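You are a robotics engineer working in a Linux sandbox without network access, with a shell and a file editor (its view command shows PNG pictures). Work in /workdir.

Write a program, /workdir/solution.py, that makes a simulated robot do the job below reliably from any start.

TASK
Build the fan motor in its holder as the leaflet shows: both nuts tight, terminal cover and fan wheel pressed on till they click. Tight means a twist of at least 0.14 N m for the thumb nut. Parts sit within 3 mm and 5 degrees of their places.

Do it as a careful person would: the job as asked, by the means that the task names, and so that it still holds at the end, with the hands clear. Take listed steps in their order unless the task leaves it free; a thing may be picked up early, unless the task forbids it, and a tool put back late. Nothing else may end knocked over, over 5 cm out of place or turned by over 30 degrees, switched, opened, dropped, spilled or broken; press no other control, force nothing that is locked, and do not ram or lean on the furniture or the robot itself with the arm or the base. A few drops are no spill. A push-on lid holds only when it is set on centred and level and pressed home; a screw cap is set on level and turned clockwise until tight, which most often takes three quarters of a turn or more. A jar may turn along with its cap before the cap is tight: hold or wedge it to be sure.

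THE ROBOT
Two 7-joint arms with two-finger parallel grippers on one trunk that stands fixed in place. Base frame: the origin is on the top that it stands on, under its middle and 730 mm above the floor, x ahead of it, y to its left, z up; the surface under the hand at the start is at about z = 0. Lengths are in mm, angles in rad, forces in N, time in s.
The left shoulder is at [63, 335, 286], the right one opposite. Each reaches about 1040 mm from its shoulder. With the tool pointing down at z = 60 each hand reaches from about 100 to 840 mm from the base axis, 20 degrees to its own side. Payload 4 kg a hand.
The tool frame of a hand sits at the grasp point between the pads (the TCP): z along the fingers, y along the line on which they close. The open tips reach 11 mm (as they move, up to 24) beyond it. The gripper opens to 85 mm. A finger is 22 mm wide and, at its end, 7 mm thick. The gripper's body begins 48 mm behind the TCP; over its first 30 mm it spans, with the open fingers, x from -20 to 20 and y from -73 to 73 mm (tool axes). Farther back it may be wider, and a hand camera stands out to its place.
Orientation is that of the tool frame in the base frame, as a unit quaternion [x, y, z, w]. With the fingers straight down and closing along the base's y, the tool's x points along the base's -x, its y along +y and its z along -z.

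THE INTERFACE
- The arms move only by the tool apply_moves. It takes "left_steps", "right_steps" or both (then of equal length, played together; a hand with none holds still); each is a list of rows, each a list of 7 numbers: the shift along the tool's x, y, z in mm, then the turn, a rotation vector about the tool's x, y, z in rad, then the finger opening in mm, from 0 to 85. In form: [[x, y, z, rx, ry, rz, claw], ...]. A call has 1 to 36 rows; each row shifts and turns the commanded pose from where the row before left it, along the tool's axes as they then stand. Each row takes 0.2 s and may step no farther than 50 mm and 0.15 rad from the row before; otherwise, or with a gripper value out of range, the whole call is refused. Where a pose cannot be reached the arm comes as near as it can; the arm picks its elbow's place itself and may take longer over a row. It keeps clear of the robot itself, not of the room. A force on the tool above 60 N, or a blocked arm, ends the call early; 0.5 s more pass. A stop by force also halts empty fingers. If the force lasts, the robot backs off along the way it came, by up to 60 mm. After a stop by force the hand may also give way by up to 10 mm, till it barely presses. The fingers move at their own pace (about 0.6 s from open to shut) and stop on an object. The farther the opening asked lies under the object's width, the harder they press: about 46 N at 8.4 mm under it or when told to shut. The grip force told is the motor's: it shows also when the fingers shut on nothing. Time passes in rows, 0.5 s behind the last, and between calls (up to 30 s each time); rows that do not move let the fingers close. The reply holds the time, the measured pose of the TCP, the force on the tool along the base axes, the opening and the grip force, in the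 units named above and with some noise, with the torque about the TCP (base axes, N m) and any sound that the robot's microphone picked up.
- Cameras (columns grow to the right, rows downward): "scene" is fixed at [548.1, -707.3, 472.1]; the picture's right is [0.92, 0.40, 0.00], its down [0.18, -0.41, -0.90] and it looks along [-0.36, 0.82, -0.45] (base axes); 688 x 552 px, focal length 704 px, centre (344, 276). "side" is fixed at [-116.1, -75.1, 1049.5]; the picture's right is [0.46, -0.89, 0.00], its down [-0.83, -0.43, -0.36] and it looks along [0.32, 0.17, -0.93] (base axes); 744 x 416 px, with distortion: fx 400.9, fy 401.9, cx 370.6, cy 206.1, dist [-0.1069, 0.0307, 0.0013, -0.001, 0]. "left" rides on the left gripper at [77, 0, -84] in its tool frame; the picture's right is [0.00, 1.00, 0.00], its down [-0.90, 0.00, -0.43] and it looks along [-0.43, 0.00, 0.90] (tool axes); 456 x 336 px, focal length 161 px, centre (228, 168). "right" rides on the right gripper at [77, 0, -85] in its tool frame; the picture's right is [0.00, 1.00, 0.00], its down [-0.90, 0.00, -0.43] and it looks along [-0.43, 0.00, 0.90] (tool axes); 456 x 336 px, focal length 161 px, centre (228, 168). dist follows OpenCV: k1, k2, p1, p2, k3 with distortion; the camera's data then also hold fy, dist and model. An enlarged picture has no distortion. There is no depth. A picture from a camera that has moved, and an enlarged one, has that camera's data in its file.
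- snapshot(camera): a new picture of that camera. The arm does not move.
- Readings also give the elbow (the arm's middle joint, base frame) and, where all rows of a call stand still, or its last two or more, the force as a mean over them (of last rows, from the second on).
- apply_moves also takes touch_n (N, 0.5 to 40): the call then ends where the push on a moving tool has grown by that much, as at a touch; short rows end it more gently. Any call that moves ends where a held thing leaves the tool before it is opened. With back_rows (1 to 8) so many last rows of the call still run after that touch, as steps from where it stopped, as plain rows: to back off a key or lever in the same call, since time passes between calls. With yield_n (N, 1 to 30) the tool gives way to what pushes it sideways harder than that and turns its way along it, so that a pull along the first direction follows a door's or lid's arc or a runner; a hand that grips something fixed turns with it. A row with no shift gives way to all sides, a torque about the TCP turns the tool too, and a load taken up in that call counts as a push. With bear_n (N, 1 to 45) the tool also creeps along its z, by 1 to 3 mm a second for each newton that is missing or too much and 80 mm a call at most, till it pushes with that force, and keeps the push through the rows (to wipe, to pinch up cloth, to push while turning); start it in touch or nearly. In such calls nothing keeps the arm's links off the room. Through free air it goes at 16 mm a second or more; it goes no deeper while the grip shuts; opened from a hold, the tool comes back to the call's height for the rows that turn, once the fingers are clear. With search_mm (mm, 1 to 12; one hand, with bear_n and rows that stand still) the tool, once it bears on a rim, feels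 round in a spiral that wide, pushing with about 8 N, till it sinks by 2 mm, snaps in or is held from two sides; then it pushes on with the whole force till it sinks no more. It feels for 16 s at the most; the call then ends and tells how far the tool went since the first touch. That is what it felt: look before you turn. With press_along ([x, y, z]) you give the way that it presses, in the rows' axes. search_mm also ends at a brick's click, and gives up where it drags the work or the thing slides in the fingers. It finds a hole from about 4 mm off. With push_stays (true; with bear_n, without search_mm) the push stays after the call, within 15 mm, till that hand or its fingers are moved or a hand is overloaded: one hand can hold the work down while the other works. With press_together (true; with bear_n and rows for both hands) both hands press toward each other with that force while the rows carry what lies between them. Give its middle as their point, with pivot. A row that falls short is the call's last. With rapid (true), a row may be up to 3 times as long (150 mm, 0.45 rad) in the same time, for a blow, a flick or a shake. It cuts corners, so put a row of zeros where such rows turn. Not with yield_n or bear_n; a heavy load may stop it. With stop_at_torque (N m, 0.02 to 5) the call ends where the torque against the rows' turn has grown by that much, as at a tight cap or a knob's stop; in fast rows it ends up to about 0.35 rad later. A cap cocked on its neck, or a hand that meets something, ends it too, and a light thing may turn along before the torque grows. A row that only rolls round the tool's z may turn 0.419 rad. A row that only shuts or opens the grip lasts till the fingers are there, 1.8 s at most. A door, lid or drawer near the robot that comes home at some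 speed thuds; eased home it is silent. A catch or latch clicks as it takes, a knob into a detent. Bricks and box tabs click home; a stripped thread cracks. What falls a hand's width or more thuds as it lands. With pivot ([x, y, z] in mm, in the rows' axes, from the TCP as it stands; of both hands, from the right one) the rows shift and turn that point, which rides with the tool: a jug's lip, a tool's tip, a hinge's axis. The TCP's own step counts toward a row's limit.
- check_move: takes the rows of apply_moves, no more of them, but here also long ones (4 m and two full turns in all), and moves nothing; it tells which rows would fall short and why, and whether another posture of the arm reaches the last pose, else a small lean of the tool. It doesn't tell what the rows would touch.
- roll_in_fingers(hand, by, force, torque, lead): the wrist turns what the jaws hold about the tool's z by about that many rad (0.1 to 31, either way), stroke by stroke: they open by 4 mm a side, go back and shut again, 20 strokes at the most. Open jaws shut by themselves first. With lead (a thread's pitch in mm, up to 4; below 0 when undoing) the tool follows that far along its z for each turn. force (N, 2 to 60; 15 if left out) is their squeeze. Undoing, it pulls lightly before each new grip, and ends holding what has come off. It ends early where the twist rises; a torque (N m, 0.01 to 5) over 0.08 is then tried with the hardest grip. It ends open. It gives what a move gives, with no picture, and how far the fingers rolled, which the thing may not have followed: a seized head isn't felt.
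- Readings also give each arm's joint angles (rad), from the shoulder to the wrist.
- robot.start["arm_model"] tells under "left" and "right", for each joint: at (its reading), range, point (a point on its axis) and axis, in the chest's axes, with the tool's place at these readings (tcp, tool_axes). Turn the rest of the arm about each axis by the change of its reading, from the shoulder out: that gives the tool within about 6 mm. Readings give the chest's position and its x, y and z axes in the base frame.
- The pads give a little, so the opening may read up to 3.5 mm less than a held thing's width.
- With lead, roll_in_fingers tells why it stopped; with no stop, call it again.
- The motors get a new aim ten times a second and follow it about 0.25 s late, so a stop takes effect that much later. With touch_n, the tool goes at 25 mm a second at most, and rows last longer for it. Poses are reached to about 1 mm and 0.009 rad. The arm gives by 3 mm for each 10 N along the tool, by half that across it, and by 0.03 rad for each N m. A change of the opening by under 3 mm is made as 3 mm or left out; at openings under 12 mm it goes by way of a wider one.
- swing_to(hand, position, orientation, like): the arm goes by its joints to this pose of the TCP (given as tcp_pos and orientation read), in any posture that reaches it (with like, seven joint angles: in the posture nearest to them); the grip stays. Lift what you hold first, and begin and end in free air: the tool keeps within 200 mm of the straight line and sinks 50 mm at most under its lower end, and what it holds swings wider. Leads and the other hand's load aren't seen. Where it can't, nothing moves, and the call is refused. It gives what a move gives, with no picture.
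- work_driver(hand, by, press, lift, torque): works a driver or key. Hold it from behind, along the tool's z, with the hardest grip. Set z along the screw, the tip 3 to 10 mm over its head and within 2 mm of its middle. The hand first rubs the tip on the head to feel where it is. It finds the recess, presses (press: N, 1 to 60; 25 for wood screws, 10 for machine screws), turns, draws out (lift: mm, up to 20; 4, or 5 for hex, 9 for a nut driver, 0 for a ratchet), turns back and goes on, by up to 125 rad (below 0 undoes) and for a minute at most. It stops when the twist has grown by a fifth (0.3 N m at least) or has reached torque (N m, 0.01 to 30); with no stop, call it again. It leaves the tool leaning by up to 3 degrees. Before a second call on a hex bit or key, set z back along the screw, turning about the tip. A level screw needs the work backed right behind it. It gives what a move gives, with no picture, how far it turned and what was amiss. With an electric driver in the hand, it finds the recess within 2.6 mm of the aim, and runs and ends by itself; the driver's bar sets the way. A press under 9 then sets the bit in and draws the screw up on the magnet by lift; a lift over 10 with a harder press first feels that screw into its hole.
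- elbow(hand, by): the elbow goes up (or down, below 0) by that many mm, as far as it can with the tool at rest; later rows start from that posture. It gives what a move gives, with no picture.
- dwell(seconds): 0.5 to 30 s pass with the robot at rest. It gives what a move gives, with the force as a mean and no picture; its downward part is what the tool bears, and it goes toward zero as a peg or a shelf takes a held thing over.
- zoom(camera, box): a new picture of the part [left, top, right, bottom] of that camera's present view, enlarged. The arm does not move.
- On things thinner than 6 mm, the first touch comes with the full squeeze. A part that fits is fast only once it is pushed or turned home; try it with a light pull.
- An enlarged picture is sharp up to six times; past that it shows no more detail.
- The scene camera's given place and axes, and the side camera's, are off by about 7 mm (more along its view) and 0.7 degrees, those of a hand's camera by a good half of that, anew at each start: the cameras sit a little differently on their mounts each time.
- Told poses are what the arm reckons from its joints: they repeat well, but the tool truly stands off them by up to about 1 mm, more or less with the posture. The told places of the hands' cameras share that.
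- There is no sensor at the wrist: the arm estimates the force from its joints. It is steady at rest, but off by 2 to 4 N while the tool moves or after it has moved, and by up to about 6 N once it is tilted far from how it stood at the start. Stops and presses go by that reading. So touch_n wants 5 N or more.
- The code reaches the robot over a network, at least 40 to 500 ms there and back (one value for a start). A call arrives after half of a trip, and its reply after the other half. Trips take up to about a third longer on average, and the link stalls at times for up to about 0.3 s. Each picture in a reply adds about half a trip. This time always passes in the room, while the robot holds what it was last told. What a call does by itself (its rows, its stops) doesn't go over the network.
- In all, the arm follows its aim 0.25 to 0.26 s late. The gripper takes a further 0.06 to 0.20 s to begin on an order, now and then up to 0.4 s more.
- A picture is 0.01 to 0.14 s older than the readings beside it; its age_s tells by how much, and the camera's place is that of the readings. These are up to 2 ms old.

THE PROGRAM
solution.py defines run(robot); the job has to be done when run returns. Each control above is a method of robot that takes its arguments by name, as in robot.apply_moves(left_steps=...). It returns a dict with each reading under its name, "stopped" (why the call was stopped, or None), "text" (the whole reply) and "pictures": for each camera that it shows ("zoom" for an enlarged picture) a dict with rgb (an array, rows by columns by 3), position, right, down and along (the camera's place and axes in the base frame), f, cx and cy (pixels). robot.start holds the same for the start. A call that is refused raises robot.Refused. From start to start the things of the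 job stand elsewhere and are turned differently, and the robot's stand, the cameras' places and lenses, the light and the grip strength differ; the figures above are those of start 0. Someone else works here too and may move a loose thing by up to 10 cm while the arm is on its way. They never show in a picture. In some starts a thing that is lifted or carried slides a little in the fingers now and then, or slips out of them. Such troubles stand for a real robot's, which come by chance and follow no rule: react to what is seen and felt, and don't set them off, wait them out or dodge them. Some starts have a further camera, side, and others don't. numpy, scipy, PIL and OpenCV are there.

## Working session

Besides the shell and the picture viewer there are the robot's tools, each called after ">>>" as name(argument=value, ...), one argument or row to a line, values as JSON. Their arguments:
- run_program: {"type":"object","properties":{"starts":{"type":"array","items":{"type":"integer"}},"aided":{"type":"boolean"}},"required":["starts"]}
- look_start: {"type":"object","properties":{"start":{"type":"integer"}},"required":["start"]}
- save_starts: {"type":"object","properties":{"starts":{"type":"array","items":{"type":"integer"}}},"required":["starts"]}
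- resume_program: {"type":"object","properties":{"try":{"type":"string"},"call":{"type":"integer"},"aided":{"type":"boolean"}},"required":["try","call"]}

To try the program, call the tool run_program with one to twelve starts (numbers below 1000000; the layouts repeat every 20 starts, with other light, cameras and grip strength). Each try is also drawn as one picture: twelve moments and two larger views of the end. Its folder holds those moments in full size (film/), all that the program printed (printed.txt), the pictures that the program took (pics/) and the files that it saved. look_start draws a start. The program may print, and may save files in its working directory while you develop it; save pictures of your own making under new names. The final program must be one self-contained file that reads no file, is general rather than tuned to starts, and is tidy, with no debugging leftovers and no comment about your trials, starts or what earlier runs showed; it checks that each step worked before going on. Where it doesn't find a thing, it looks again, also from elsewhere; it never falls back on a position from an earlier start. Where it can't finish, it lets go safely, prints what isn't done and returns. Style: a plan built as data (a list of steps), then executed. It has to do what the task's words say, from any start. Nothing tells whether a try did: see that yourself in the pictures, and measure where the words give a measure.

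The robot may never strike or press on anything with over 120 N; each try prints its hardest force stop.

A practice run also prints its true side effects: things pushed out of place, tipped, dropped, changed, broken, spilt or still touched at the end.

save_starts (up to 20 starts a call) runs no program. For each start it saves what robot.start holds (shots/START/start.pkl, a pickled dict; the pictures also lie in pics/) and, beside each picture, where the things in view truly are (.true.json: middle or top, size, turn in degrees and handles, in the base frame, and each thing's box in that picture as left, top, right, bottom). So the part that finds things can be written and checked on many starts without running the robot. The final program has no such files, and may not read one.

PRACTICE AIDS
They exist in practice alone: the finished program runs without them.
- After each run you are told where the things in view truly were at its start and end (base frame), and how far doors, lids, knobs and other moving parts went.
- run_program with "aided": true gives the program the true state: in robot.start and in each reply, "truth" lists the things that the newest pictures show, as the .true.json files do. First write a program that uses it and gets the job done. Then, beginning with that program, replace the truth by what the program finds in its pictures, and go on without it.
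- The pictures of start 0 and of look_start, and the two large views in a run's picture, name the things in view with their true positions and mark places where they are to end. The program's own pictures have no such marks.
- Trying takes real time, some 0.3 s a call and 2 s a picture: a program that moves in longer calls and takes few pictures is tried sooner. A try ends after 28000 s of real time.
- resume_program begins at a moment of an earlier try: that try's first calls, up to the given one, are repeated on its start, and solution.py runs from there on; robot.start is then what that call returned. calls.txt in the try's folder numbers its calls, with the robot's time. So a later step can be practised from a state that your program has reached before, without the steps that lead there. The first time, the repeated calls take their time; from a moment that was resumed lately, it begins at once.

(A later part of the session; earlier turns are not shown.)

```bash
cd /workdir && ls && wc -l src/*.py && cat src/g_find.py
```

```text
build.py
pics
runs
shots
solution.py
src
start0
tmp
   67 src/a_geometry.py
  217 src/b_shapes.py
  236 src/c_vision.py
  127 src/d_arms.py
  139 src/e_hands.py
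  167 src/f_bench.py
  319 src/g_find.py
  245 src/h_work.py
  285 src/i_build.py
 1802 total
# ---------------------------------------------------------------- finding things on the table

@dataclass
class Mark:
    """The patch by which a part is first spotted, its colours, the least turn after which the part
    looks the same (0 if it is round), and the colours of the rest of it."""
    radius: float
    at: tuple
    colours: tuple
    period: float = 0.0
    elsewhere: tuple = ()


GREY = (PLAIN, DARK)
MARKS = {
    "bracket": Mark(75, (0, 15, 14), GREY, 2 * np.pi),
    "bush": Mark(8, (0, 0, 8), (DARK,)),
    "spacer": Mark(7, (0, 0, 11), (BLUE,)),
    "collar": Mark(7.5, (0, 0, 6), (ORANGE,)),
    "nut": Mark(10.6, (0, 0, 14), (GOLD,)),
    "cover": Mark(9, (0, 0, 9), (RED,), np.pi),
    "bridge": Mark(8, (0, 0, 10), (GOLD,), np.pi, GREY),
    "strap": Mark(22, (0, 0, 7), (GOLD,), np.pi),
    "stator": Mark(15, (0, TERMINAL, 18), (RED,), 2 * np.pi, GREY),
    "rotor": Mark(15, (0, 0, 27), GREY),
    "fan": Mark(55, (0, 0, 28), GREY, 2 * np.pi / 5),
}
HEIGHTS = np.arange(4, 110, 4)
STATIONS = (((140, 215, 0.0), (420, 215, 0.2)), ((280, 40, 0.9), (330, 330, -1.2)), ((330, 120, -2.4), (200, 90, 0.0)))


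def patch_map(view, mark, height, on_mat):
    """For each cell over the table, how clearly the view shows a patch like the mark at that height."""
    colours = view.on_table(view.colours, mark.radius / 4, height)
    patch, seen = np.isin(colours, mark.colours + (GLARE,) * on_mat), colours != UNSEEN

    def share(mask, blur):
        return np.divide(*(cv2.GaussianBlur(layer.astype(np.float32), (0, 0), blur) + floor
                           for layer, floor in ((mask, 0), (seen, 0.05))))

    response = (share(patch, 2.4) - share(patch, 5.6)) * seen
    return response * (share(colours == MAT, 5.6) > 0.1) if on_mat else response


def spots(views, mark, heights, on_mat=True):
    """Places at any of these heights, the clearest first, where the views show a patch like the mark."""
    response = np.dstack([sum(patch_map(view, mark, height, on_mat) for view in views) for height in heights])
    peaks = (response > 0.25) & (response == ndimage.maximum_filter(response, 7))
    cells = np.argwhere(peaks)[np.argsort(-response[peaks])[:40]]
    return [np.array([*(cell[:2] * mark.radius / 4 + np.array(TABLE)[:, 0]), heights[cell[2]]]) for cell in cells]


def likeness(view, kind, fit, others=(), on_mat=True):
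    """From 0 to 1: how well edges, colours and the mat round it bear out that the part is at the fitted pose."""
    shape, mark = SHAPES[kind], MARKS[kind]
    colours, inside, blocked = view.silhouette(shape, fit.pose, others)
    right = np.isin(colours, (*mark.colours, *mark.elsewhere, GLARE))[inside & ~blocked]
    score = fit.support * right.sum() / (len(right) + 2)
    if on_mat:
        away = ndimage.distance_transform_edt(~view.silhouette(shape, fit.pose, others, swept=True)[1])
        around = (colours == MAT)[(away > 2) & (away < 6) & ~blocked]
        score *= 0.3 + 0.7 * around.sum() / (len(around) + 2)
    return score * view.covers(view.project(moved(fit.pose, shape.balls[:, :3]))).mean()


def period(kind, pose):
    """The least turn about the vertical after which a part in this pose looks the same; 0 for any turn."""
    return MARKS[kind].period if abs(pose[2, 2]) > 0.99 else 2 * np.pi


def sightings(view, kind, others=(), rest=UPRIGHT):
    """Likenesses and poses of what may be such a part, resting on the table in the given way."""
    shape, mark = SHAPES[kind], MARKS[kind]
    edges, patch = shape.edges(5000 * rest[2, :3]), moved(rest, mark.at)
    bounds = np.linalg.norm(shape.corners - mark.at, axis=1).max() + 15
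    step = max(mark.radius / 12, 0.8)
    yaws = np.arange(0, period(kind, rest) + 1e-6, 3 / shape.radius)
    offsets = np.array([shift(x * step, y * step) for x in range(-3, 4) for y in range(-3, 4)])
    found = []
    for spot in spots([view], mark, [patch[2]])[:10]:
        near = view.crop(spot + list(itertools.product((-bounds, bounds), (-bounds, bounds), (-spot[2], shape.height))))
        poses = np.array([standing(*spot[:2], yaw) @ shift(*-patch[:2]) @ rest for yaw in yaws])
        blur = max(1.2, step * view.scale(spot) / 2)
        pose = search_edges(near, edges, (offsets[:, None] @ poses).reshape(-1, 4, 4), blur)
        fit = refit([near], shape, pose, (3, 3, 0, 0, 0, 0.1 * (len(yaws) > 1)), others, (3 * blur, 3, 2, 1.5, 1.5))
        found.append((likeness(near, kind, fit, others), fit.pose))
    return found


def resting_pose(views, kind, others):
    """The likeness and the pose of a part that close views show resting on the table."""
    shape, best, evidence = SHAPES[kind], (0, None), 0
    for rest in rests(kind):
        found = [entry for view in views for entry in sightings(view, kind, others, rest)]
        spin = 0.1 * bool(period(kind, rest))
        for _, pose in sorted(found, key=lambda entry: -entry[0])[:3]:
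            fit = refit(views, shape, pose, (1, 1, 0.7, 0.03, 0.03, spin), others)
            score = np.mean([likeness(view, kind, fit, others) for view in views])
            if fit.count * (score - 0.33) > evidence:
                level = refit(views, shape, pose, (1, 1, 0, 0, 0, spin), others) if rest is UPRIGHT else fit
                best, evidence = (score, level.pose), fit.count * (score - 0.33)
    return best


def scattered(poses, centre, radius, spread, random):
    """The poses, each shifted and turned about a centre at random, by about `spread` at that radius."""
    steps = np.tile(np.eye(4), (len(poses), 1, 1))
    steps[:, :3, :3] = Rotation.from_rotvec(random.normal(0, min(spread / radius, 0.35), (len(poses), 3))).as_matrix()
    steps[:, :3, 3] = random.normal(0, min(spread / 2, 3), (len(poses), 3))
    return poses @ shift(*centre) @ steps @ shift(*np.negative(centre))


def tumbled_pose(views, kind, spot, others):
    """The likeness and the pose of a part that close views show with its mark at the spot, lying in any way."""
    shape, mark, random = SHAPES[kind], MARKS[kind], np.random.default_rng(0)
    best, evidence = (0, None), 0
    for rest in rests(kind):
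        edges = shape.edges(5000 * rest[2, :3])
        poses = np.array([shift(*spot) @ turn(z=yaw) @ shift(*-moved(rest, mark.at)) @ rest for yaw in np.arange(0, 6.3, 0.1)])
        for spread in (20, 5, 3, 2):
            poses = scattered(np.repeat(poses, 50, 0), mark.at, shape.radius, spread, random)
            merits = sum(edge_merits(view, edges, poses, min(spread, 4) * view.scale(spot) / 3) for view in views)
            poses = poses[np.argsort(-merits)[:60]]
        for pose in poses[::10]:
            fit = refit(views, shape, pose, (2, 2, 2, 0.2, 0.2, 0.2), others, (12, 8, 5, 5, 3, 2, 2, 1.5, 1.5))
            score = np.mean([likeness(view, kind, fit, others, on_mat=False) for view in views])
            spins = [0] if mark.period else np.arange(-1, 1, 0.02)
            pose = max((fit.pose @ turn(z=spin) for spin in spins), key=lambda pose: pose[2, :3] @ rest[2, :3])
            if fit.count * (score - 0.4) > evidence and pose[2, :3] @ rest[2, :3] > 0.6:
                best, evidence = (score, pose), fit.count * (score - 0.4)
    return best


def in_shadow(points, eye, balls):
    """Which of the points lie behind the balls as seen from the eye."""
    rays, centres = unit(points - eye), balls[:, :3] - eye
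    spans = np.linalg.norm(centres, axis=1)
    widths = np.sqrt(np.maximum(1 - ((balls[:, 3] + 10) / spans) ** 2, 0))
    return np.any([rays @ centre > width for centre, width in zip(unit(centres), widths)], 0)


class Scout(Bench):
    """Finds the bracket, the parts and whatever else stands on the table."""

    def __init__(self, robot, kinds):
        super().__init__(robot)
        self.kinds = Counter(kinds)
        self.views = []
        self.mistaken = []
        self.attempt = 0

    @property
    def missing(self):
        return self.kinds - Counter(thing.kind for thing in self.fitted + self.loose)

    def look_round(self, stations):
        """Takes overviews with both hands from these stations."""
        for hand, (x, y, yaw) in itertools.product(self.hands, stations):
            tool = pointing_down(yaw * hand.sign)
            tool = shift(*((x, y * hand.sign, 450) - moved(tool, CAMERA_MOUNT[:3, 3]))) @ tool
            joints = self.posture(hand, tool, 85)
            if joints is not None:
                self.travel(hand, tool, joints)
                hand.go(claw=85, rest=3)
                other = self.other(hand)
                body = [MAST_BALLS, hand.arm.column, *hand.arm.links(hand.joints)[1:], other.arm.balls(tuple(other.joints))]
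                self.views.append((hand, hand.overview(), np.vstack(body)))

    def find_bracket(self, step):
        self.motor = None
        self.look_round(STATIONS[self.attempt % len(STATIONS)])
        score, pose = max((found for _, view, _ in self.views for found in sightings(view, "bracket")),
                          key=lambda found: found[0], default=(0, None))
        if score < 0.35:
            raise Trouble("the bracket is not in sight")
        self.motor = pose
        for hand in reversed(self.hands):
            self.calibrate(hand)

    def views_from(self, hand, tools, points, margin):
        """Enlarged pictures of the points, from those of the tool poses that the hand can take."""
        views = []
        for tool in tools:
            joints = self.posture(hand, tool, hand.opening)
            if joints is not None:
                with contextlib.suppress(NoWay):
                    self.travel(hand, tool, joints)
                    hand.go(rest=2)
                    views.append(hand.look(points, margin))
        return views

    def calibrate(self, hand):
        """Finds how the camera sits on the hand, from views of the bracket all round."""
        shape = SHAPES["bracket"]
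        tools = [self.motor @ turn(z=yaw) @ shift(back, 0, height) @ pointing_down(0) for yaw, back, height in (
            (np.pi, 77, 150), (np.pi, 0, 165), (0, 77, 150), (0, 0, 165), (-np.pi / 2, 0, 165))]
        views = self.views_from(hand, tools, moved(self.motor, shape.corners[::2] + (0, 0, PLATE)), 15)
        if len(views) < 3:
            raise Trouble(f"the {hand.side} hand cannot get round the bracket")
        nearby = [shift(x, y) @ self.motor for x in range(-20, 21, 2) for y in range(-20, 21, 2)]
        motor = np.mean([search_edges(view, view.edges(shape, self.motor), nearby, 3.0) for view in views], 0)

        def sight(view):
            return view, shape, (), lambda values: inverse(view.camera @ twist(values[:6])) @ motor @ twist(values[6:])

        fit = fit_edges([sight(view) for view in views], (5, 5, 5, 0.01, 0.01, 0.01, 3, 3, 0, 0, 0, 0.02),
                        (20, 14, 10, 8, 5, 3, 2, 2, 1.5, 1.5))
        if fit.support < 0.4:
            raise Trouble("the bracket does not show clearly")
        hand.lens = hand.lens @ twist(fit.values[:6])
        self.motor = motor @ twist(fit.values[6:])

    def find_parts(self, step):
        """Finds the parts that are still to be fitted, looking from further stations while one is missing."""
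        self.loose = []
        for round_, stations in enumerate(STATIONS):
            if round_ or not self.views:
                self.look_round(stations)
            self.take_stock(slice(1))
            self.take_stock(slice(1, None))
            if self.missing[step.kind] and not round_:
                self.map_clutter()
                self.hunt(step.kind)
            if not self.missing:
                break
        self.take_stock(slice(None), least=0.35)
        self.map_clutter()
        self.views = []

    def take_stock(self, ways, least=0.5):
        """Adds the likeliest sightings of missing parts, for a slice of the ways in which they may rest."""
        found = []
        for hand, view, _ in self.views:
            view.camera = view.tool @ CAMERA_MOUNT @ hand.lens
            found += [(score, Thing(kind, pose), view) for kind in self.missing for rest in rests(kind)[ways]
                      for score, pose in sightings(view, kind, self.solids(), rest) if score > 0.3]

        def merit(score, thing, view):
            echo = max((s for s, t, v in found if v is not view and thing.is_near(t, 6)), default=0)
            doubt = sum(thing.is_near(t, 10) for t in self.mistaken)
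            return score + 0.3 * echo - 0.3 * doubt - max(0, distance(thing.pose, self.motor) - 400) / 400

        for value, thing in sorted(((merit(*entry), entry[1]) for entry in found), key=lambda entry: -entry[0]):
            balls = np.vstack([placed(thing.pose, thing.shape.balls), (*thing.middle, 8)])
            if value > least and self.missing[thing.kind] and self.things_gap(balls) > -4:
                self.loose.append(thing)

    def views_round(self, centre, points, margin):
        """Enlarged pictures of the points from several sides."""
        def stations(hand):
            for lean in (0, 0.5, -0.5):
                tools = [shift(*centre) @ pointing_down(yaw, lean) @ shift(25, 0, -115) for yaw in range(6)]
                tools = [tool for tool in tools if self.posture(hand, tool, 60) is not None]
                if tools:
                    return tools
            return []

        hand = max(self.hands, key=lambda hand: len(stations(hand)))
        hand.go(claw=60, rest=1)
        return self.views_from(hand, stations(hand), points, margin)

    def stray_spots(self, views, kind, skip=None):
        """Places in space where the views show the part's mark and no known thing accounts for it."""
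        mark = MARKS[kind]
        alike = [(shape, pose) for shape, pose in self.solids(skip) for other in MARKS
                 if shape is SHAPES[other] and MARKS[other].colours == mark.colours]
        views = [view.without(mark.colours, alike + [(HOLDER_RIM, self.motor)] * (DARK in mark.colours)) for view in views]
        return [spot for spot in spots(views, mark, HEIGHTS, on_mat=False) if self.things_gap(np.array([(*spot, 0)]), skip) > -3]

    def inspect(self, thing):
        """Looks at a part closely, to tell how it lies: on the table, or else on or against something."""
        views, others = self.views_round(thing.middle, thing.corners, 25), self.solids(thing)
        score, pose = resting_pose(views, thing.kind, others)
        if score < 0.55 and len(views) > 1:
            near = [spot for spot in self.stray_spots(views, thing.kind, thing)
                    if np.linalg.norm(spot - moved(thing.pose, MARKS[thing.kind].at)) < 25]
            found = [tumbled_pose(views, thing.kind, spot, others) for spot in near[:1]]
            score, pose = max([(score, pose), *found], key=lambda entry: entry[0])
        if pose is None:
            self.mistaken.append(thing)
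            raise Trouble(f"the {thing.kind} is not where it was seen")
        thing.pose = pose

    def hunt(self, kind):
        """Looks for a part that may have fallen onto the motor, or against it or another part."""
        views = self.views_round(moved(self.motor, (0, 15, 70)), moved(self.motor, SHAPES["bracket"].corners), 25)
        found = self.stray_spots(views + [view for _, view, _ in self.views], kind)
        things = [Thing(kind, shift(*(spot - MARKS[kind].at))) for spot in found if self.things_gap(np.array([(*spot, 0)])) < 40]
        things = [thing for thing in things if not any(thing.is_near(other, 10) for other in self.mistaken)]
        for thing in things[:3]:
            with contextlib.suppress(Trouble):
                self.inspect(thing)
                return self.loose.append(thing)

    def map_clutter(self):
        """Takes all that hides the mat, and is no known part or flat tape, for an obstacle.

        Small obstacles are taken to be low, and large ones to rise steeply away from the robot.
        """
        layers = [view.on_table(view.colours, CELL) for _, view, _ in self.views]
        mat = np.any([colours == MAT for colours in layers], 0)
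        points = np.pad(np.argwhere(~mat) * CELL + np.array(TABLE)[:, 0], ((0, 0), (0, 1)))
        covered, light = np.zeros((2, *mat.shape), bool)
        for (_, view, body), colours in zip(self.views, layers):
            clear = view.unhidden(points, self.solids()) & ~in_shadow(points, view.camera[:3, 3], body)
            red = view.on_table(view.rgb[..., 0].copy(), CELL, outside=0)
            covered[~mat] |= clear
            light[~mat] |= clear & (red[~mat] > 1.3 * np.median(red[colours == MAT]))
        for (shape, pose), height in itertools.product(self.solids(), (5, 25)):
            covered[~mat] &= shape.distance(moved(inverse(pose), points + (0, 0, height))) > 6
        covered &= ~light | ndimage.binary_opening(covered, np.ones((8, 8)))
        covered = ndimage.binary_opening(covered, np.ones((2, 2)))
        depth = ndimage.distance_transform_edt(~mat) * CELL
        rows = np.arange(len(mat))[:, None]
        run = (rows - np.maximum.accumulate(rows * mat)) * CELL
        large = ndimage.binary_propagation(covered & (depth > 50), mask=covered)
        heights = covered * (20 + np.where(large, 1.5 * run, np.minimum(depth, 40)))
        self.clutter = np.dstack([cv2.distanceTransform((heights <= level).astype(np.uint8), cv2.DIST_L2, 5).clip(0, 99) * CELL
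                                  for level in (0, *LEVELS[:-1])])
```

```bash
cd /workdir && cat src/i_build.py
```

```text
# ---------------------------------------------------------------- building the motor

NUT_PITCH = 0.8
NUT_TORQUE = 0.25
ATTEMPTS = 7


@dataclass
class Step:
    """What to do, with which part, where its foot ends in the bracket's frame, and at what height it enters."""
    action: str
    kind: str = ""
    seat: tuple = ()
    entry: float = STUD_TOP

    def __str__(self):
        return f"{self.action.replace('_', ' ')} {self.kind}".strip()


class Builder(Carrier):
    """The actions of the plan. Each raises Trouble unless it finds that it has worked."""

    def carry_out(self, step):
        self.tried, self.delivered = [], False
        for self.attempt in range(ATTEMPTS):
            try:
                if self.attempt:
                    self.let_go()
                return getattr(self, step.action)(step)
            except Trouble as trouble:
                print(f"{step}: {trouble}")
        raise Trouble(f"{step} failed {ATTEMPTS} times")

    def watch_motor(self, hand, blinds=(), close=()):
        """Finds the motor anew as this hand sees it from where it is, past the shapes in `blinds`."""
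        views = [hand.look(moved(self.motor, SHAPES["bracket"].corners * (1, 1, 0.8) + (0, 0, PLATE)), 4), *close]
        for view in views:
            view.blinds += blinds
        motor, built = self.motor, self.assembly()

        def sight(view, shape, pose):
            others = [other for other in built if other[1] is not pose]
            return view, shape, others, lambda values: inverse(view.camera) @ motor @ twist(values) @ inverse(motor) @ pose

        fit = fit_edges([sight(view, *solid) for view in views for solid in built], (2, 2, 1, 0, 0, 0.015),
                        (12, 8, 5, 3, 2, 1.5, 1.5))
        if fit.support < 0.2 or abs(motor[2, 3] + fit.values[2]) > 2.5:
            raise Trouble("the bracket does not show in its holder")
        self.motor = motor @ twist(fit.values)

    def stand_over(self, seat, height):
        """Brings the handier hand upright over a point of the motor. Returns it and its yaw on the motor."""
        options = []
        for hand, yaw in itertools.product(self.hands, SIDES):
            tool = self.motor @ shift(*seat[:2], height) @ pointing_down(yaw)
            joints = self.posture(hand, tool, 30)
            if joints is not None:
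                cost = np.abs(joints - hand.joints).max() + 10 * max(0, abs(joints[6]) - 1.6)
                options.append((cost + distance(tool, hand.tool) / 100, hand, yaw, tool, joints))
        if not options:
            raise Trouble("no hand gets over the motor")
        _, hand, yaw, tool, joints = min(options, key=lambda option: option[0])
        hand.go(claw=30, rest=1)
        self.travel(hand, tool, joints)
        hand.go(rest=2)
        return hand, yaw

    def height_on_motor(self, hand, kind, place, highest):
        """How far the part shows above a place in the bracket's frame, or None if it is not seen over it."""
        shape = SHAPES[kind]
        self.watch_motor(hand, [(shape, self.motor @ place)])
        pose = self.motor @ place
        others = [solid for solid in self.assembly() if distance(solid[1], pose) > 7 or solid[0] is not shape]
        view = hand.look(moved(pose, np.vstack([shape.corners, shape.corners + (0, 0, highest)])), 6)
        yaws = np.arange(0, MARKS[kind].period, 0.04) if kind == "fan" else [0]
        sigmas = (0.4, 0.4, 2, 0.01, 0.01, 0.02 * bool(MARKS[kind].period))
        best, height = 0.46, None
        for model, lowest in itertools.product((shape, GRIPPED_SHAPES[kind]), np.arange(0, highest, 9)):
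            poses = [pose @ standing(0, 0, yaw, z) for z in np.arange(lowest, min(lowest + 9, highest + 1)) for yaw in yaws]
            fit = refit([view], model, search_edges(view, view.edges(model, poses[0], others), poses, 2.0), sigmas, others)
            score = likeness(view, kind, fit, others, on_mat=False)
            if score > best:
                best, height = score, fit.pose[2, 3] - pose[2, 3]
        return height

    # -- sliding a part on

    def grasp_for(self, step, things):
        seat = self.motor @ shift(*step.seat)
        repeat = MARKS[step.kind].period

        def goals(tool):
            if repeat >= np.pi:
                return [seat @ turn(z=yaw) for yaw in np.arange(0, 6, repeat)]
            return [seat @ turn(z=yaw - np.arctan2(-tool[1, 0], -tool[0, 0])) for yaw in SIDES]

        leans = ALL_LEANS if step.kind == "rotor" else SLIGHT_LEANS
        grasps = [self.best_grasp(thing, goals, leans, self.top + 12 - step.seat[2])
                  for thing in things if thing.pose[2, 2] > 0.8]
        return min(filter(None, grasps), key=lambda grasp: grasp.cost, default=None)

    def fetch(self, step):
        """A grasp by which a part on the table can be put on. If none lies well, one is rearranged first."""
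        for moves in range(6):
            things = [thing for thing in self.loose if thing.kind == step.kind]
            if not things:
                raise Trouble(f"no {step.kind} is in sight")
            things = [thing for thing in things if distance(thing.pose, self.motor) < 90] or things
            for thing in things:
                if self.attempt or moves or thing.pose[2, 2] < 0.99:
                    self.inspect(thing)
            grasp = self.grasp_for(step, things)
            if grasp:
                return grasp
            self.rearrange(things[-1])
        return None

    def lower(self, hand, step, place):
        """Lines the held part up over its place and lowers it, feeling for the hole if it stops short."""
        part = hand.holding

        def tool(height):
            return self.motor @ shift(z=height - step.seat[2]) @ place @ inverse(part.pose)

        def foot():
            return (inverse(self.motor) @ hand.tool @ part.pose)[:3, 3] - step.seat

        hand.rise(tool(self.top + 10)[2, 3])
        hand.glide(tool(self.top + 12), step=10, rest=3)
        close = hand.look(moved(hand.tool @ part.pose, np.vstack([part.shape.corners, (0, 0, -20)])), 6)
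        self.watch_held(hand, close)
        self.watch_motor(hand, [(part.shape, close.tool @ part.pose)], [close])
        hand.glide(tool(self.top + 6), tool(step.entry + 4), step=5, rest=2, touch_n=15)
        hand.go(tool(step.seat[2] - 6), step=1.5, touch_n=12)
        for _ in range(2):
            if foot()[2] > 2 and np.hypot(*foot()[:2]) < 6 and hand.grips:
                hand.go(rest=3, bear_n=14, search_mm=3, press_along=(-hand.aim[2, :3]).tolist())
        entered = foot()[2] < max(2, step.entry - step.seat[2] - 8) and np.hypot(*foot()[:2]) < 6
        return entered or not hand.grips

    def slide_on(self, step):
        """Puts a part on. After a mishap it may be on its seat already, hang above it, or lie anywhere."""
        place, height = shift(*step.seat), None
        if self.delivered or self.attempt > 1:
            hand, _ = self.stand_over(step.seat, 190)
            height = self.height_on_motor(hand, step.kind, place, step.entry - step.seat[2] + 3)
        if height is None:
            if self.attempt:
                self.find_parts(step)
            grasp = self.fetch(step)
        elif height > 3:
            self.loose = [thing for thing in self.loose if thing.corners[:, 2].min() < PLATE]
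            self.loose.append(Thing(step.kind, self.motor @ shift(z=height) @ place))
            grasp = self.grasp_for(step, self.loose[-1:])
        else:
            return self.fitted.append(Thing(step.kind, place))
        if grasp is None:
            raise Trouble(f"no grasp on the {step.kind} fits the motor")
        self.pick(grasp)
        hand, place = grasp.hand, inverse(self.motor) @ grasp.goal
        for other in self.hands:
            other.sounds = ""
        self.travel(hand, shift(z=self.top + 12 - step.seat[2]) @ grasp.goal @ inverse(hand.holding.pose), grasp.goal_posture)
        self.delivered = True
        if not any(self.lower(hand, step, place) for _ in range(3)):
            raise Trouble(f"the {step.kind} does not go on")
        hand.holding = None
        hand.go(claw=grasp.grip.width + 8, rest=2)
        hand.rise(max(self.top, step.seat[2] + grasp.thing.shape.height) + 45)
        hand.go(rest=2)
        height = self.height_on_motor(hand, step.kind, place, 6)
        if height is None or height > 3:
            raise Trouble(f"the {step.kind} does not show at its seat")
        self.fitted.append(Thing(step.kind, place))

    # -- fastening

    def strokes(self, hand, count, squeeze, sink):
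        """Turns the nut between the fingers, in strokes short enough to keep them off the shaft."""
        opened, shut = 28.0, GRIPS["nut"][0].width - squeeze
        rows = [[0, 0, 0, 0, 0, -0.34, opened]] * 5 + [[0, 0, sink, 0, 0, 0, shut]] + [[0, 0, 0, 0, 0, 0.34, shut]] * 5
        rows += [[0, 0, 0, 0, 0, 0, shut], [0, 0, 0, 0, 0, 0, opened]]
        for _ in range(count):
            stopped = hand.call("apply_moves", **{hand.side + "_steps": rows})["stopped"]
            hand.aim = hand.tool if stopped else hand.aim @ shift(z=sink)
            if stopped:
                raise Trouble(stopped)

    def screw_tight(self, step):
        nut, grip = self.fitted[-1], GRIPS["nut"][0]
        hand, yaw = self.stand_over(step.seat, self.top + 45)
        height = self.height_on_motor(hand, "nut", shift(*step.seat), 8)
        if height is None:
            raise Trouble("the nut does not show on its stud")
        tool = self.motor @ shift(*step.seat) @ shift(z=max(height, 0)) @ grip.tool(yaw, 0)
        hand.glide(shift(z=15) @ tool, claw=28, step=15)
        hand.glide(tool, step=3, touch_n=12)
        hand.glide(tool @ turn(z=0.85))
        count = int(max(height, 0) / NUT_PITCH * 2 * np.pi / 1.7) + 3
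        self.strokes(hand, count, 3, max(height, 0) / count)
        self.strokes(hand, 2, 6, 0)
        hand.glide(hand.aim @ turn(z=-1.25), rest=1)
        reply = hand.call("roll_in_fingers", hand=hand.side, by=0.8, force=15, torque=NUT_TORQUE)
        hand.aim, hand.claw = hand.tool, hand.opening
        hand.rise(self.top + 45)
        hand.go(rest=2)
        height = self.height_on_motor(hand, "nut", shift(*step.seat), 8)
        if "rose to the torque" not in reply["text"] or height is None or height > 2:
            raise Trouble("the nut is not tight yet")
        nut.pose = shift(*step.seat)

    def press_home(self, step):
        """Presses the part with the shut finger tips, harder and harder, till it clicks."""
        part = self.fitted[-1]

        def clicked():
            return any("snap" in hand.sounds for hand in self.hands)

        if not clicked():
            hand, yaw = self.stand_over(step.seat, self.top + 45)
            self.watch_motor(hand)
            tool = self.motor @ shift(*step.seat) @ shift(z=part.shape.height + tip_reach(0)) @ pointing_down(yaw)
            hand.go(claw=0, rest=3)
            if hand.opening > 3:
                raise Trouble("the fingers do not shut")
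            hand.glide(shift(z=12) @ tool, step=8)
            hand.go(shift(z=-4) @ tool, step=1, touch_n=8)
            for force in (22, 30, 38, 45):
                if not clicked():
                    hand.go(rest=6, bear_n=force)
            if not clicked():
                hand.go(shift(z=-3) @ hand.aim, step=1, rest=3)
            hand.rise(self.top + 45)
        if not clicked():
            raise Trouble(f"the {step.kind} has not clicked")
        part.pose[2, 3] = step.seat[2]

    def check_motor(self, step):
        """Checks that the finished motor stands in its holder."""
        self.watch_motor(self.stand_over((-45, 0), self.top + 60)[0])

    def withdraw(self):
        self.let_go()
        for hand in self.hands:
            self.park(hand)


# ---------------------------------------------------------------- the plan

PLAN = [
    Step("find_bracket"),
    Step("find_parts"),
    Step("slide_on", "bush", (-STUD, 0, PLATE)),
    Step("slide_on", "bush", (STUD, 0, PLATE)),
    Step("slide_on", "bridge", (0, 0, 26)),
    Step("slide_on", "stator", (0, 0, 40)),
    Step("slide_on", "rotor", (0, 0, 24), entry=40),
    Step("slide_on", "spacer", (-STUD, 0, 54)),
    Step("slide_on", "spacer", (STUD, 0, 54)),
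    Step("slide_on", "collar", (0, 0, 64), entry=100),
    Step("slide_on", "strap", (0, 0, 73), entry=100),
    Step("slide_on", "nut", (-STUD, 0, 86)),
    Step("screw_tight", "nut", (-STUD, 0, 81)),
    Step("slide_on", "nut", (STUD, 0, 86)),
    Step("screw_tight", "nut", (STUD, 0, 81)),
    Step("slide_on", "cover", (0, TERMINAL, 64), entry=70),
    Step("press_home", "cover", (0, TERMINAL, 63)),
    Step("slide_on", "fan", (0, 0, 88.5), entry=100),
    Step("press_home", "fan", (0, 0, 87)),
    Step("check_motor"),
]


def run(robot):
    builder = Builder(robot, [step.kind for step in PLAN if step.action == "slide_on"])
    for index, step in enumerate(PLAN):
        try:
            builder.carry_out(step)
        except Trouble as trouble:
            print(f"{trouble}. Not done:", ", ".join(map(str, PLAN[index:])))
            break
    try:
        builder.withdraw()
    except Trouble as trouble:
        print(f"The hands are not parked: {trouble}")
```

```bash
cd /workdir && cat src/h_work.py
```

```text
# ---------------------------------------------------------------- taking parts up and setting them down

SIDES = (0.0, np.pi)
ENDS = (np.pi / 2, -np.pi / 2)
ROUND = tuple(np.arange(24) * np.pi / 12)
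SLIGHT_LEANS = (0.0, 0.2, -0.2)
ALL_LEANS = SLIGHT_LEANS + (0.4, -0.4, 0.55, -0.55, 0.7, 0.85)
TIPPING_LEANS = ALL_LEANS + (-0.7, -0.79, -0.87, 0.79)
HOVER = 85.0


@dataclass
class Grip:
    """A way to hold a part that lies as `rest`: its width there, how high the finger tips end, and the tool's yaws."""
    width: float
    tips: float
    yaws: tuple = ROUND
    squeeze: float = 6.0
    at: tuple = (0.0, 0.0)
    cost: float = 0.0
    slack: float = 11.0
    rest: np.ndarray = field(default_factory=lambda: UPRIGHT)

    @property
    def opening(self):
        return min(self.width + self.slack, 85.0)

    def tool(self, yaw, pitch):
        """The tool's pose in the part's frame."""
        aside = np.clip(-16 * np.sin(pitch), -6, 6)
        height = self.tips + (11 - abs(aside)) * abs(np.sin(pitch))
        tips = inverse(self.rest) @ shift(*self.at, height) @ pointing_down(yaw, pitch)
        return tips @ shift(-aside, 0, -tip_reach(self.width))


BAR_GRIPS = [Grip(22, 2, SIDES), Grip(76, 2, ENDS, cost=1.0)] + [Grip(22, 2, SIDES, at=(x, 0), cost=0.8) for x in (-20, 20)]
GRIPS = {
    "bush": [Grip(16, 4, squeeze=5)],
    "spacer": [Grip(12.3, 5)],
    "collar": [Grip(15, 2)],
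    "nut": [Grip(21.5, 12)],
    "cover": [Grip(12.6, 4.5, SIDES), Grip(20.6, 4.5, ENDS, cost=0.5)],
    "bridge": BAR_GRIPS,
    "strap": BAR_GRIPS,
    "stator": [Grip(72, 2, ENDS, 9, (0, 9))],
    "rotor": [Grip(15, 32.8), Grip(6, 46, cost=0.5)],
    "fan": [Grip(22, 35)],
}


def grips_on(thing):
    """The grips that suit the way in which the thing lies."""
    ways = [(UPRIGHT, None)] + [(rest @ turn(z=spin), width) for rest, width in FALLS[thing.kind] for spin in SIDES]
    rest, width = max(ways, key=lambda way: way[0][2, :3] @ thing.pose[2, :3])
    grips = [Grip(width, 2, SIDES, 5, rest=rest)] if width else GRIPS[thing.kind]
    if abs(rest[2, 2]) < 0.01:
        grips.append(Grip(thing.shape.height, 2, ENDS, 5, moved(rest, thing.shape.middle)[:2], 1.0, rest=rest))
    if thing.corners[:, 2].max() > moved(rest, thing.shape.corners)[:, 2].max() + 4:
        grips = grips + [replace(grip, tips=grip.tips + 2.5, cost=grip.cost + 1) for grip in grips]
    return grips + [replace(grip, slack=4.5, cost=grip.cost + 3) for grip in grips]


def off_table(tool, opening):
    """The tool pose, raised if need be so that the fingers clear the table."""
    fingers = placed(tool, finger_balls(opening))
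    return shift(z=max(0, 1 - (fingers[:, 2] - fingers[:, 3]).min())) @ tool


@dataclass
class Grasp:
    """A hand, its pose on a thing, and where the thing is to go, with the postures above either place."""
    hand: Hand
    thing: Thing
    grip: Grip
    tool: np.ndarray
    posture: np.ndarray
    goal: np.ndarray
    goal_posture: np.ndarray
    cost: float


class Carrier(Scout):
    """Picks parts up, and sets them down on the table."""

    def __init__(self, robot, kinds):
        super().__init__(robot, kinds)
        self.tried = []

    def best_grasp(self, thing, goals, leans, rise):
        """The easiest grasp that suits both the thing's place and one of the poses that goals(tool) gives."""
        options = []
        for hand, grip, pitch in itertools.product(self.hands, grips_on(thing), leans):
            for yaw in grip.yaws:
                tool = grip.tool(yaw, pitch)
                wrist = moved(thing.pose @ tool, (0, 0, -WRIST_BEHIND_TCP))
                if hand.arm.in_reach(wrist):
                    stretch = abs(np.linalg.norm(wrist - hand.arm.shoulder) - 450) / 300
                    crossing = max(0, -hand.sign * wrist[1]) / 500
                    fingers = placed(thing.pose @ tool, finger_balls(grip.opening))
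                    cramp = max(0, 10 - self.room_gap(fingers, thing)) / 10
                    repeats = sum(other is hand and np.linalg.norm(earlier - wrist) < 40
                                  and axis @ (thing.pose @ tool)[:3, 0] > 0.7 for other, earlier, axis in self.tried)
                    cost = 3 * abs(pitch) + grip.cost + stretch ** 2 + crossing + cramp + 0.7 * repeats
                    options.append((cost, hand, grip, tool))
        best = None
        for cost, hand, grip, tool in sorted(options, key=lambda option: option[0]):
            if best and cost > best.cost:
                break
            posture = self.posture_above(hand, thing.pose @ tool, grip.opening, HOVER)
            if posture is None:
                continue
            cost += 0.03 * abs(posture[6] - hand.joints[6]) + 0.2 * max(0, abs(posture[6]) - 2.4)
            for goal in goals(tool):
                if best and cost > best.cost:
                    break
                if (goal @ tool)[2, 2] > -0.55:
                    continue
                there = self.posture_above(hand, off_table(goal @ tool, grip.width), grip.opening, rise)
                if there is not None:
                    total = cost + 0.03 * abs(there[6] - posture[6]) + 0.5 * max(0, abs(there[6]) - 2.2)
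                    if best is None or total < best.cost:
                        best = Grasp(hand, thing, grip, tool, posture, goal, there, total)
        return best

    def neighbours(self, thing):
        return [(shape, pose) for shape, pose in self.solids(thing) if distance(pose, thing.pose) < 160]

    def pick(self, grasp):
        hand, thing, grip, shape = grasp.hand, grasp.thing, grasp.grip, grasp.thing.shape
        spin = 0.05 * bool(period(thing.kind, thing.pose))
        tool = thing.pose @ grasp.tool
        self.tried.append((hand, moved(tool, (0, 0, -WRIST_BEHIND_TCP)), tool[:3, 0]))
        hand.go(claw=grip.opening, rest=1)
        self.travel(hand, shift(z=HOVER) @ tool, grasp.posture)
        hand.go(rest=2)
        view, others = hand.look(thing.corners, 12), self.neighbours(thing)
        nearby = [shift(x, y) @ thing.pose for x in range(-7, 8) for y in range(-7, 8)]
        pose = search_edges(view, view.edges(shape, thing.pose, others), nearby, 2.0)
        fit = refit([view], shape, pose, (2, 2, 0, 0, 0, spin), others)
        if fit.support < 0.7 and likeness(view, thing.kind, fit, others, on_mat=thing.corners[:, 2].min() < 3) < 0.45:
            self.mistaken.append(thing)
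            raise Trouble(f"the {thing.kind} is not where it was seen")
        thing.pose = fit.pose
        tool = thing.pose @ grasp.tool
        hand.glide(shift(z=HOVER - 15) @ tool, shift(z=np.ptp(thing.corners[:, 2]) + 6 - grip.tips) @ tool)
        hand.go(tool, step=4, rest=1, touch_n=10)
        if distance(hand.tool, tool) > 3.5:
            raise Trouble(f"the fingers do not get down beside the {thing.kind}")
        hand.go(claw=grip.width - grip.squeeze, rest=3)
        if not hand.grips or abs(hand.opening - grip.width + 1.5) > 4:
            raise Trouble(f"the fingers missed the {thing.kind}")
        view = hand.look(thing.corners)
        centred = view.tool @ inverse(grasp.tool)
        centred[2, 3] = thing.pose[2, 3]
        fit = refit([view], GRIPPED_SHAPES[thing.kind], centred, (1, 1, 0, 0, 0, spin / 2), others)
        if fit.support < 0.3:
            raise Trouble(f"the {thing.kind} does not sit well in the fingers")
        outline = view.outline(GRIPPED_SHAPES[thing.kind], fit.pose, others)
        hand.holding = Thing(thing.kind, inverse(view.tool) @ fit.pose, outline)
        self.loose.remove(thing)
        hand.glide(shift(z=12) @ hand.aim, step=4)
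        hand.glide(shift(z=HOVER - 12) @ hand.aim, step=25)

    def watch_held(self, hand, view):
        """Checks that the part is still in the fingers, and finds how it sits there."""
        part = hand.holding
        if not hand.grips:
            raise Trouble(f"the {part.kind} has slipped out")
        pose = view.tool @ part.pose
        fit = refit([view], part.outline, pose, (0.2, 0.5, 1, 0.003, 0.02, 0.03), axes=view.tool)
        if fit.support < 0.6:
            pads = view.tool @ shift(z=tip_reach(hand.opening) - 5)
            slides = [pads @ shift(x, 0, z) @ turn(y=pitch) @ inverse(pads) @ pose
                      for x in range(-5, 6) for z in range(-4, 9) for pitch in np.linspace(-0.2, 0.2, 11)]
            slid = search_edges(view, view.edges(part.outline, pose), slides, 2.0)
            other = refit([view], part.outline, slid, (1, 0.5, 1, 0.003, 0.03, 0.03), axes=view.tool)
            fit = other if other.support > fit.support + 0.12 else fit
        if fit.support < 0.5:
            raise Trouble(f"the {part.kind} has shifted in the fingers")
        part.pose = inverse(view.tool) @ fit.pose

    def free_places(self, shape, rests, count=4):
        """Poses on the table, within easy reach, at which the shape rests so and has room round it for the fingers."""
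        radius = shape.radius + 30
        spots = [(x, y) for x in range(180, 441, 20) for y in range(-300, 301, 20) if abs(y - self.motor[1, 3]) < 300]
        spots.sort(key=lambda spot: np.hypot(spot[0] - 300, spot[1] / 2))
        places = []
        for spot in spots:
            if len(places) < count and all(np.hypot(*np.subtract(spot, place)) > 70 for place in places):
                if self.room_gap(np.array([(*spot, 10, radius)])) > 0:
                    places.append(spot)
        return [standing(*spot, yaw) @ shift(*-moved(rest, shape.middle)[:2]) @ rest
                for rest in rests for spot in places for yaw in ROUND[::3]]

    def set_down(self, hand, goal, posture):
        part = hand.holding
        tool = off_table(goal @ inverse(part.pose), hand.opening)
        self.travel(hand, shift(z=HOVER) @ tool, posture)
        hand.glide(shift(z=12) @ tool, step=20)
        hand.go(shift(z=-6) @ tool, step=1, touch_n=7)
        hand.go(claw=hand.opening + 11, rest=2)
        hand.holding = None
        self.loose.append(Thing(part.kind, goal))
        hand.glide(shift(z=HOVER) @ hand.aim, step=15)

    def rearrange(self, thing):
        """Stands a part upright at a handy place. Failing that, lays it so that this can be done next."""
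        def grasp_to(start, goals):
            leans = ALL_LEANS if start.pose[2, 2] > 0.8 else TIPPING_LEANS
            return self.best_grasp(start, lambda tool: goals, leans, HOVER)

        upright = self.free_places(thing.shape, [UPRIGHT])
        grasp = grasp_to(thing, upright)
        if grasp is None and thing.pose[2, 2] < 0.8:
            on_side = [rest for rest in rests(thing.kind) if abs(rest[2, 2]) < 0.01]
            places = [place for place in self.free_places(thing.shape, on_side, 2)
                      if grasp_to(Thing(thing.kind, place), upright)]
            grasp = (grasp_to(thing, places + [place @ turn(z=np.pi) for place in places])
                     or grasp_to(thing, self.free_places(thing.shape, [grips_on(thing)[0].rest])))
        if grasp is None:
            beside = [other for other in self.loose if other is not thing and other.pose[2, 2] > 0.8
                      and other.shape.distance(moved(inverse(other.pose), thing.middle)) < thing.shape.radius + 35]
            grasp = next(filter(None, (grasp_to(other, self.free_places(other.shape, [UPRIGHT])) for other in beside)), None)
        if grasp is None:
            raise Trouble(f"the {thing.kind} is out of reach")
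        self.pick(grasp)
        self.set_down(grasp.hand, grasp.goal, grasp.goal_posture)

    def let_go(self):
        """Frees both hands and lifts them clear. A part that is being carried goes back on the table."""
        for hand in self.hands:
            if hand.holding and hand.grips:
                hand.rise(self.top + 12 - (hand.aim @ hand.holding.pose)[2, 3] + hand.aim[2, 3])
                for goal in self.free_places(hand.holding.shape, rests(hand.holding.kind)):
                    tool = off_table(goal @ inverse(hand.holding.pose), hand.opening)
                    posture = self.posture_above(hand, tool, min(hand.opening + 11, 85), HOVER)
                    if posture is not None:
                        self.set_down(hand, goal, posture)
                        break
                else:
                    raise Trouble(f"there is no room to set the {hand.holding.kind} down")
            hand.holding = None
            if hand.grips:
                hand.go(claw=hand.opening + 9, rest=2)
            hand.rise(self.top + 50)
```

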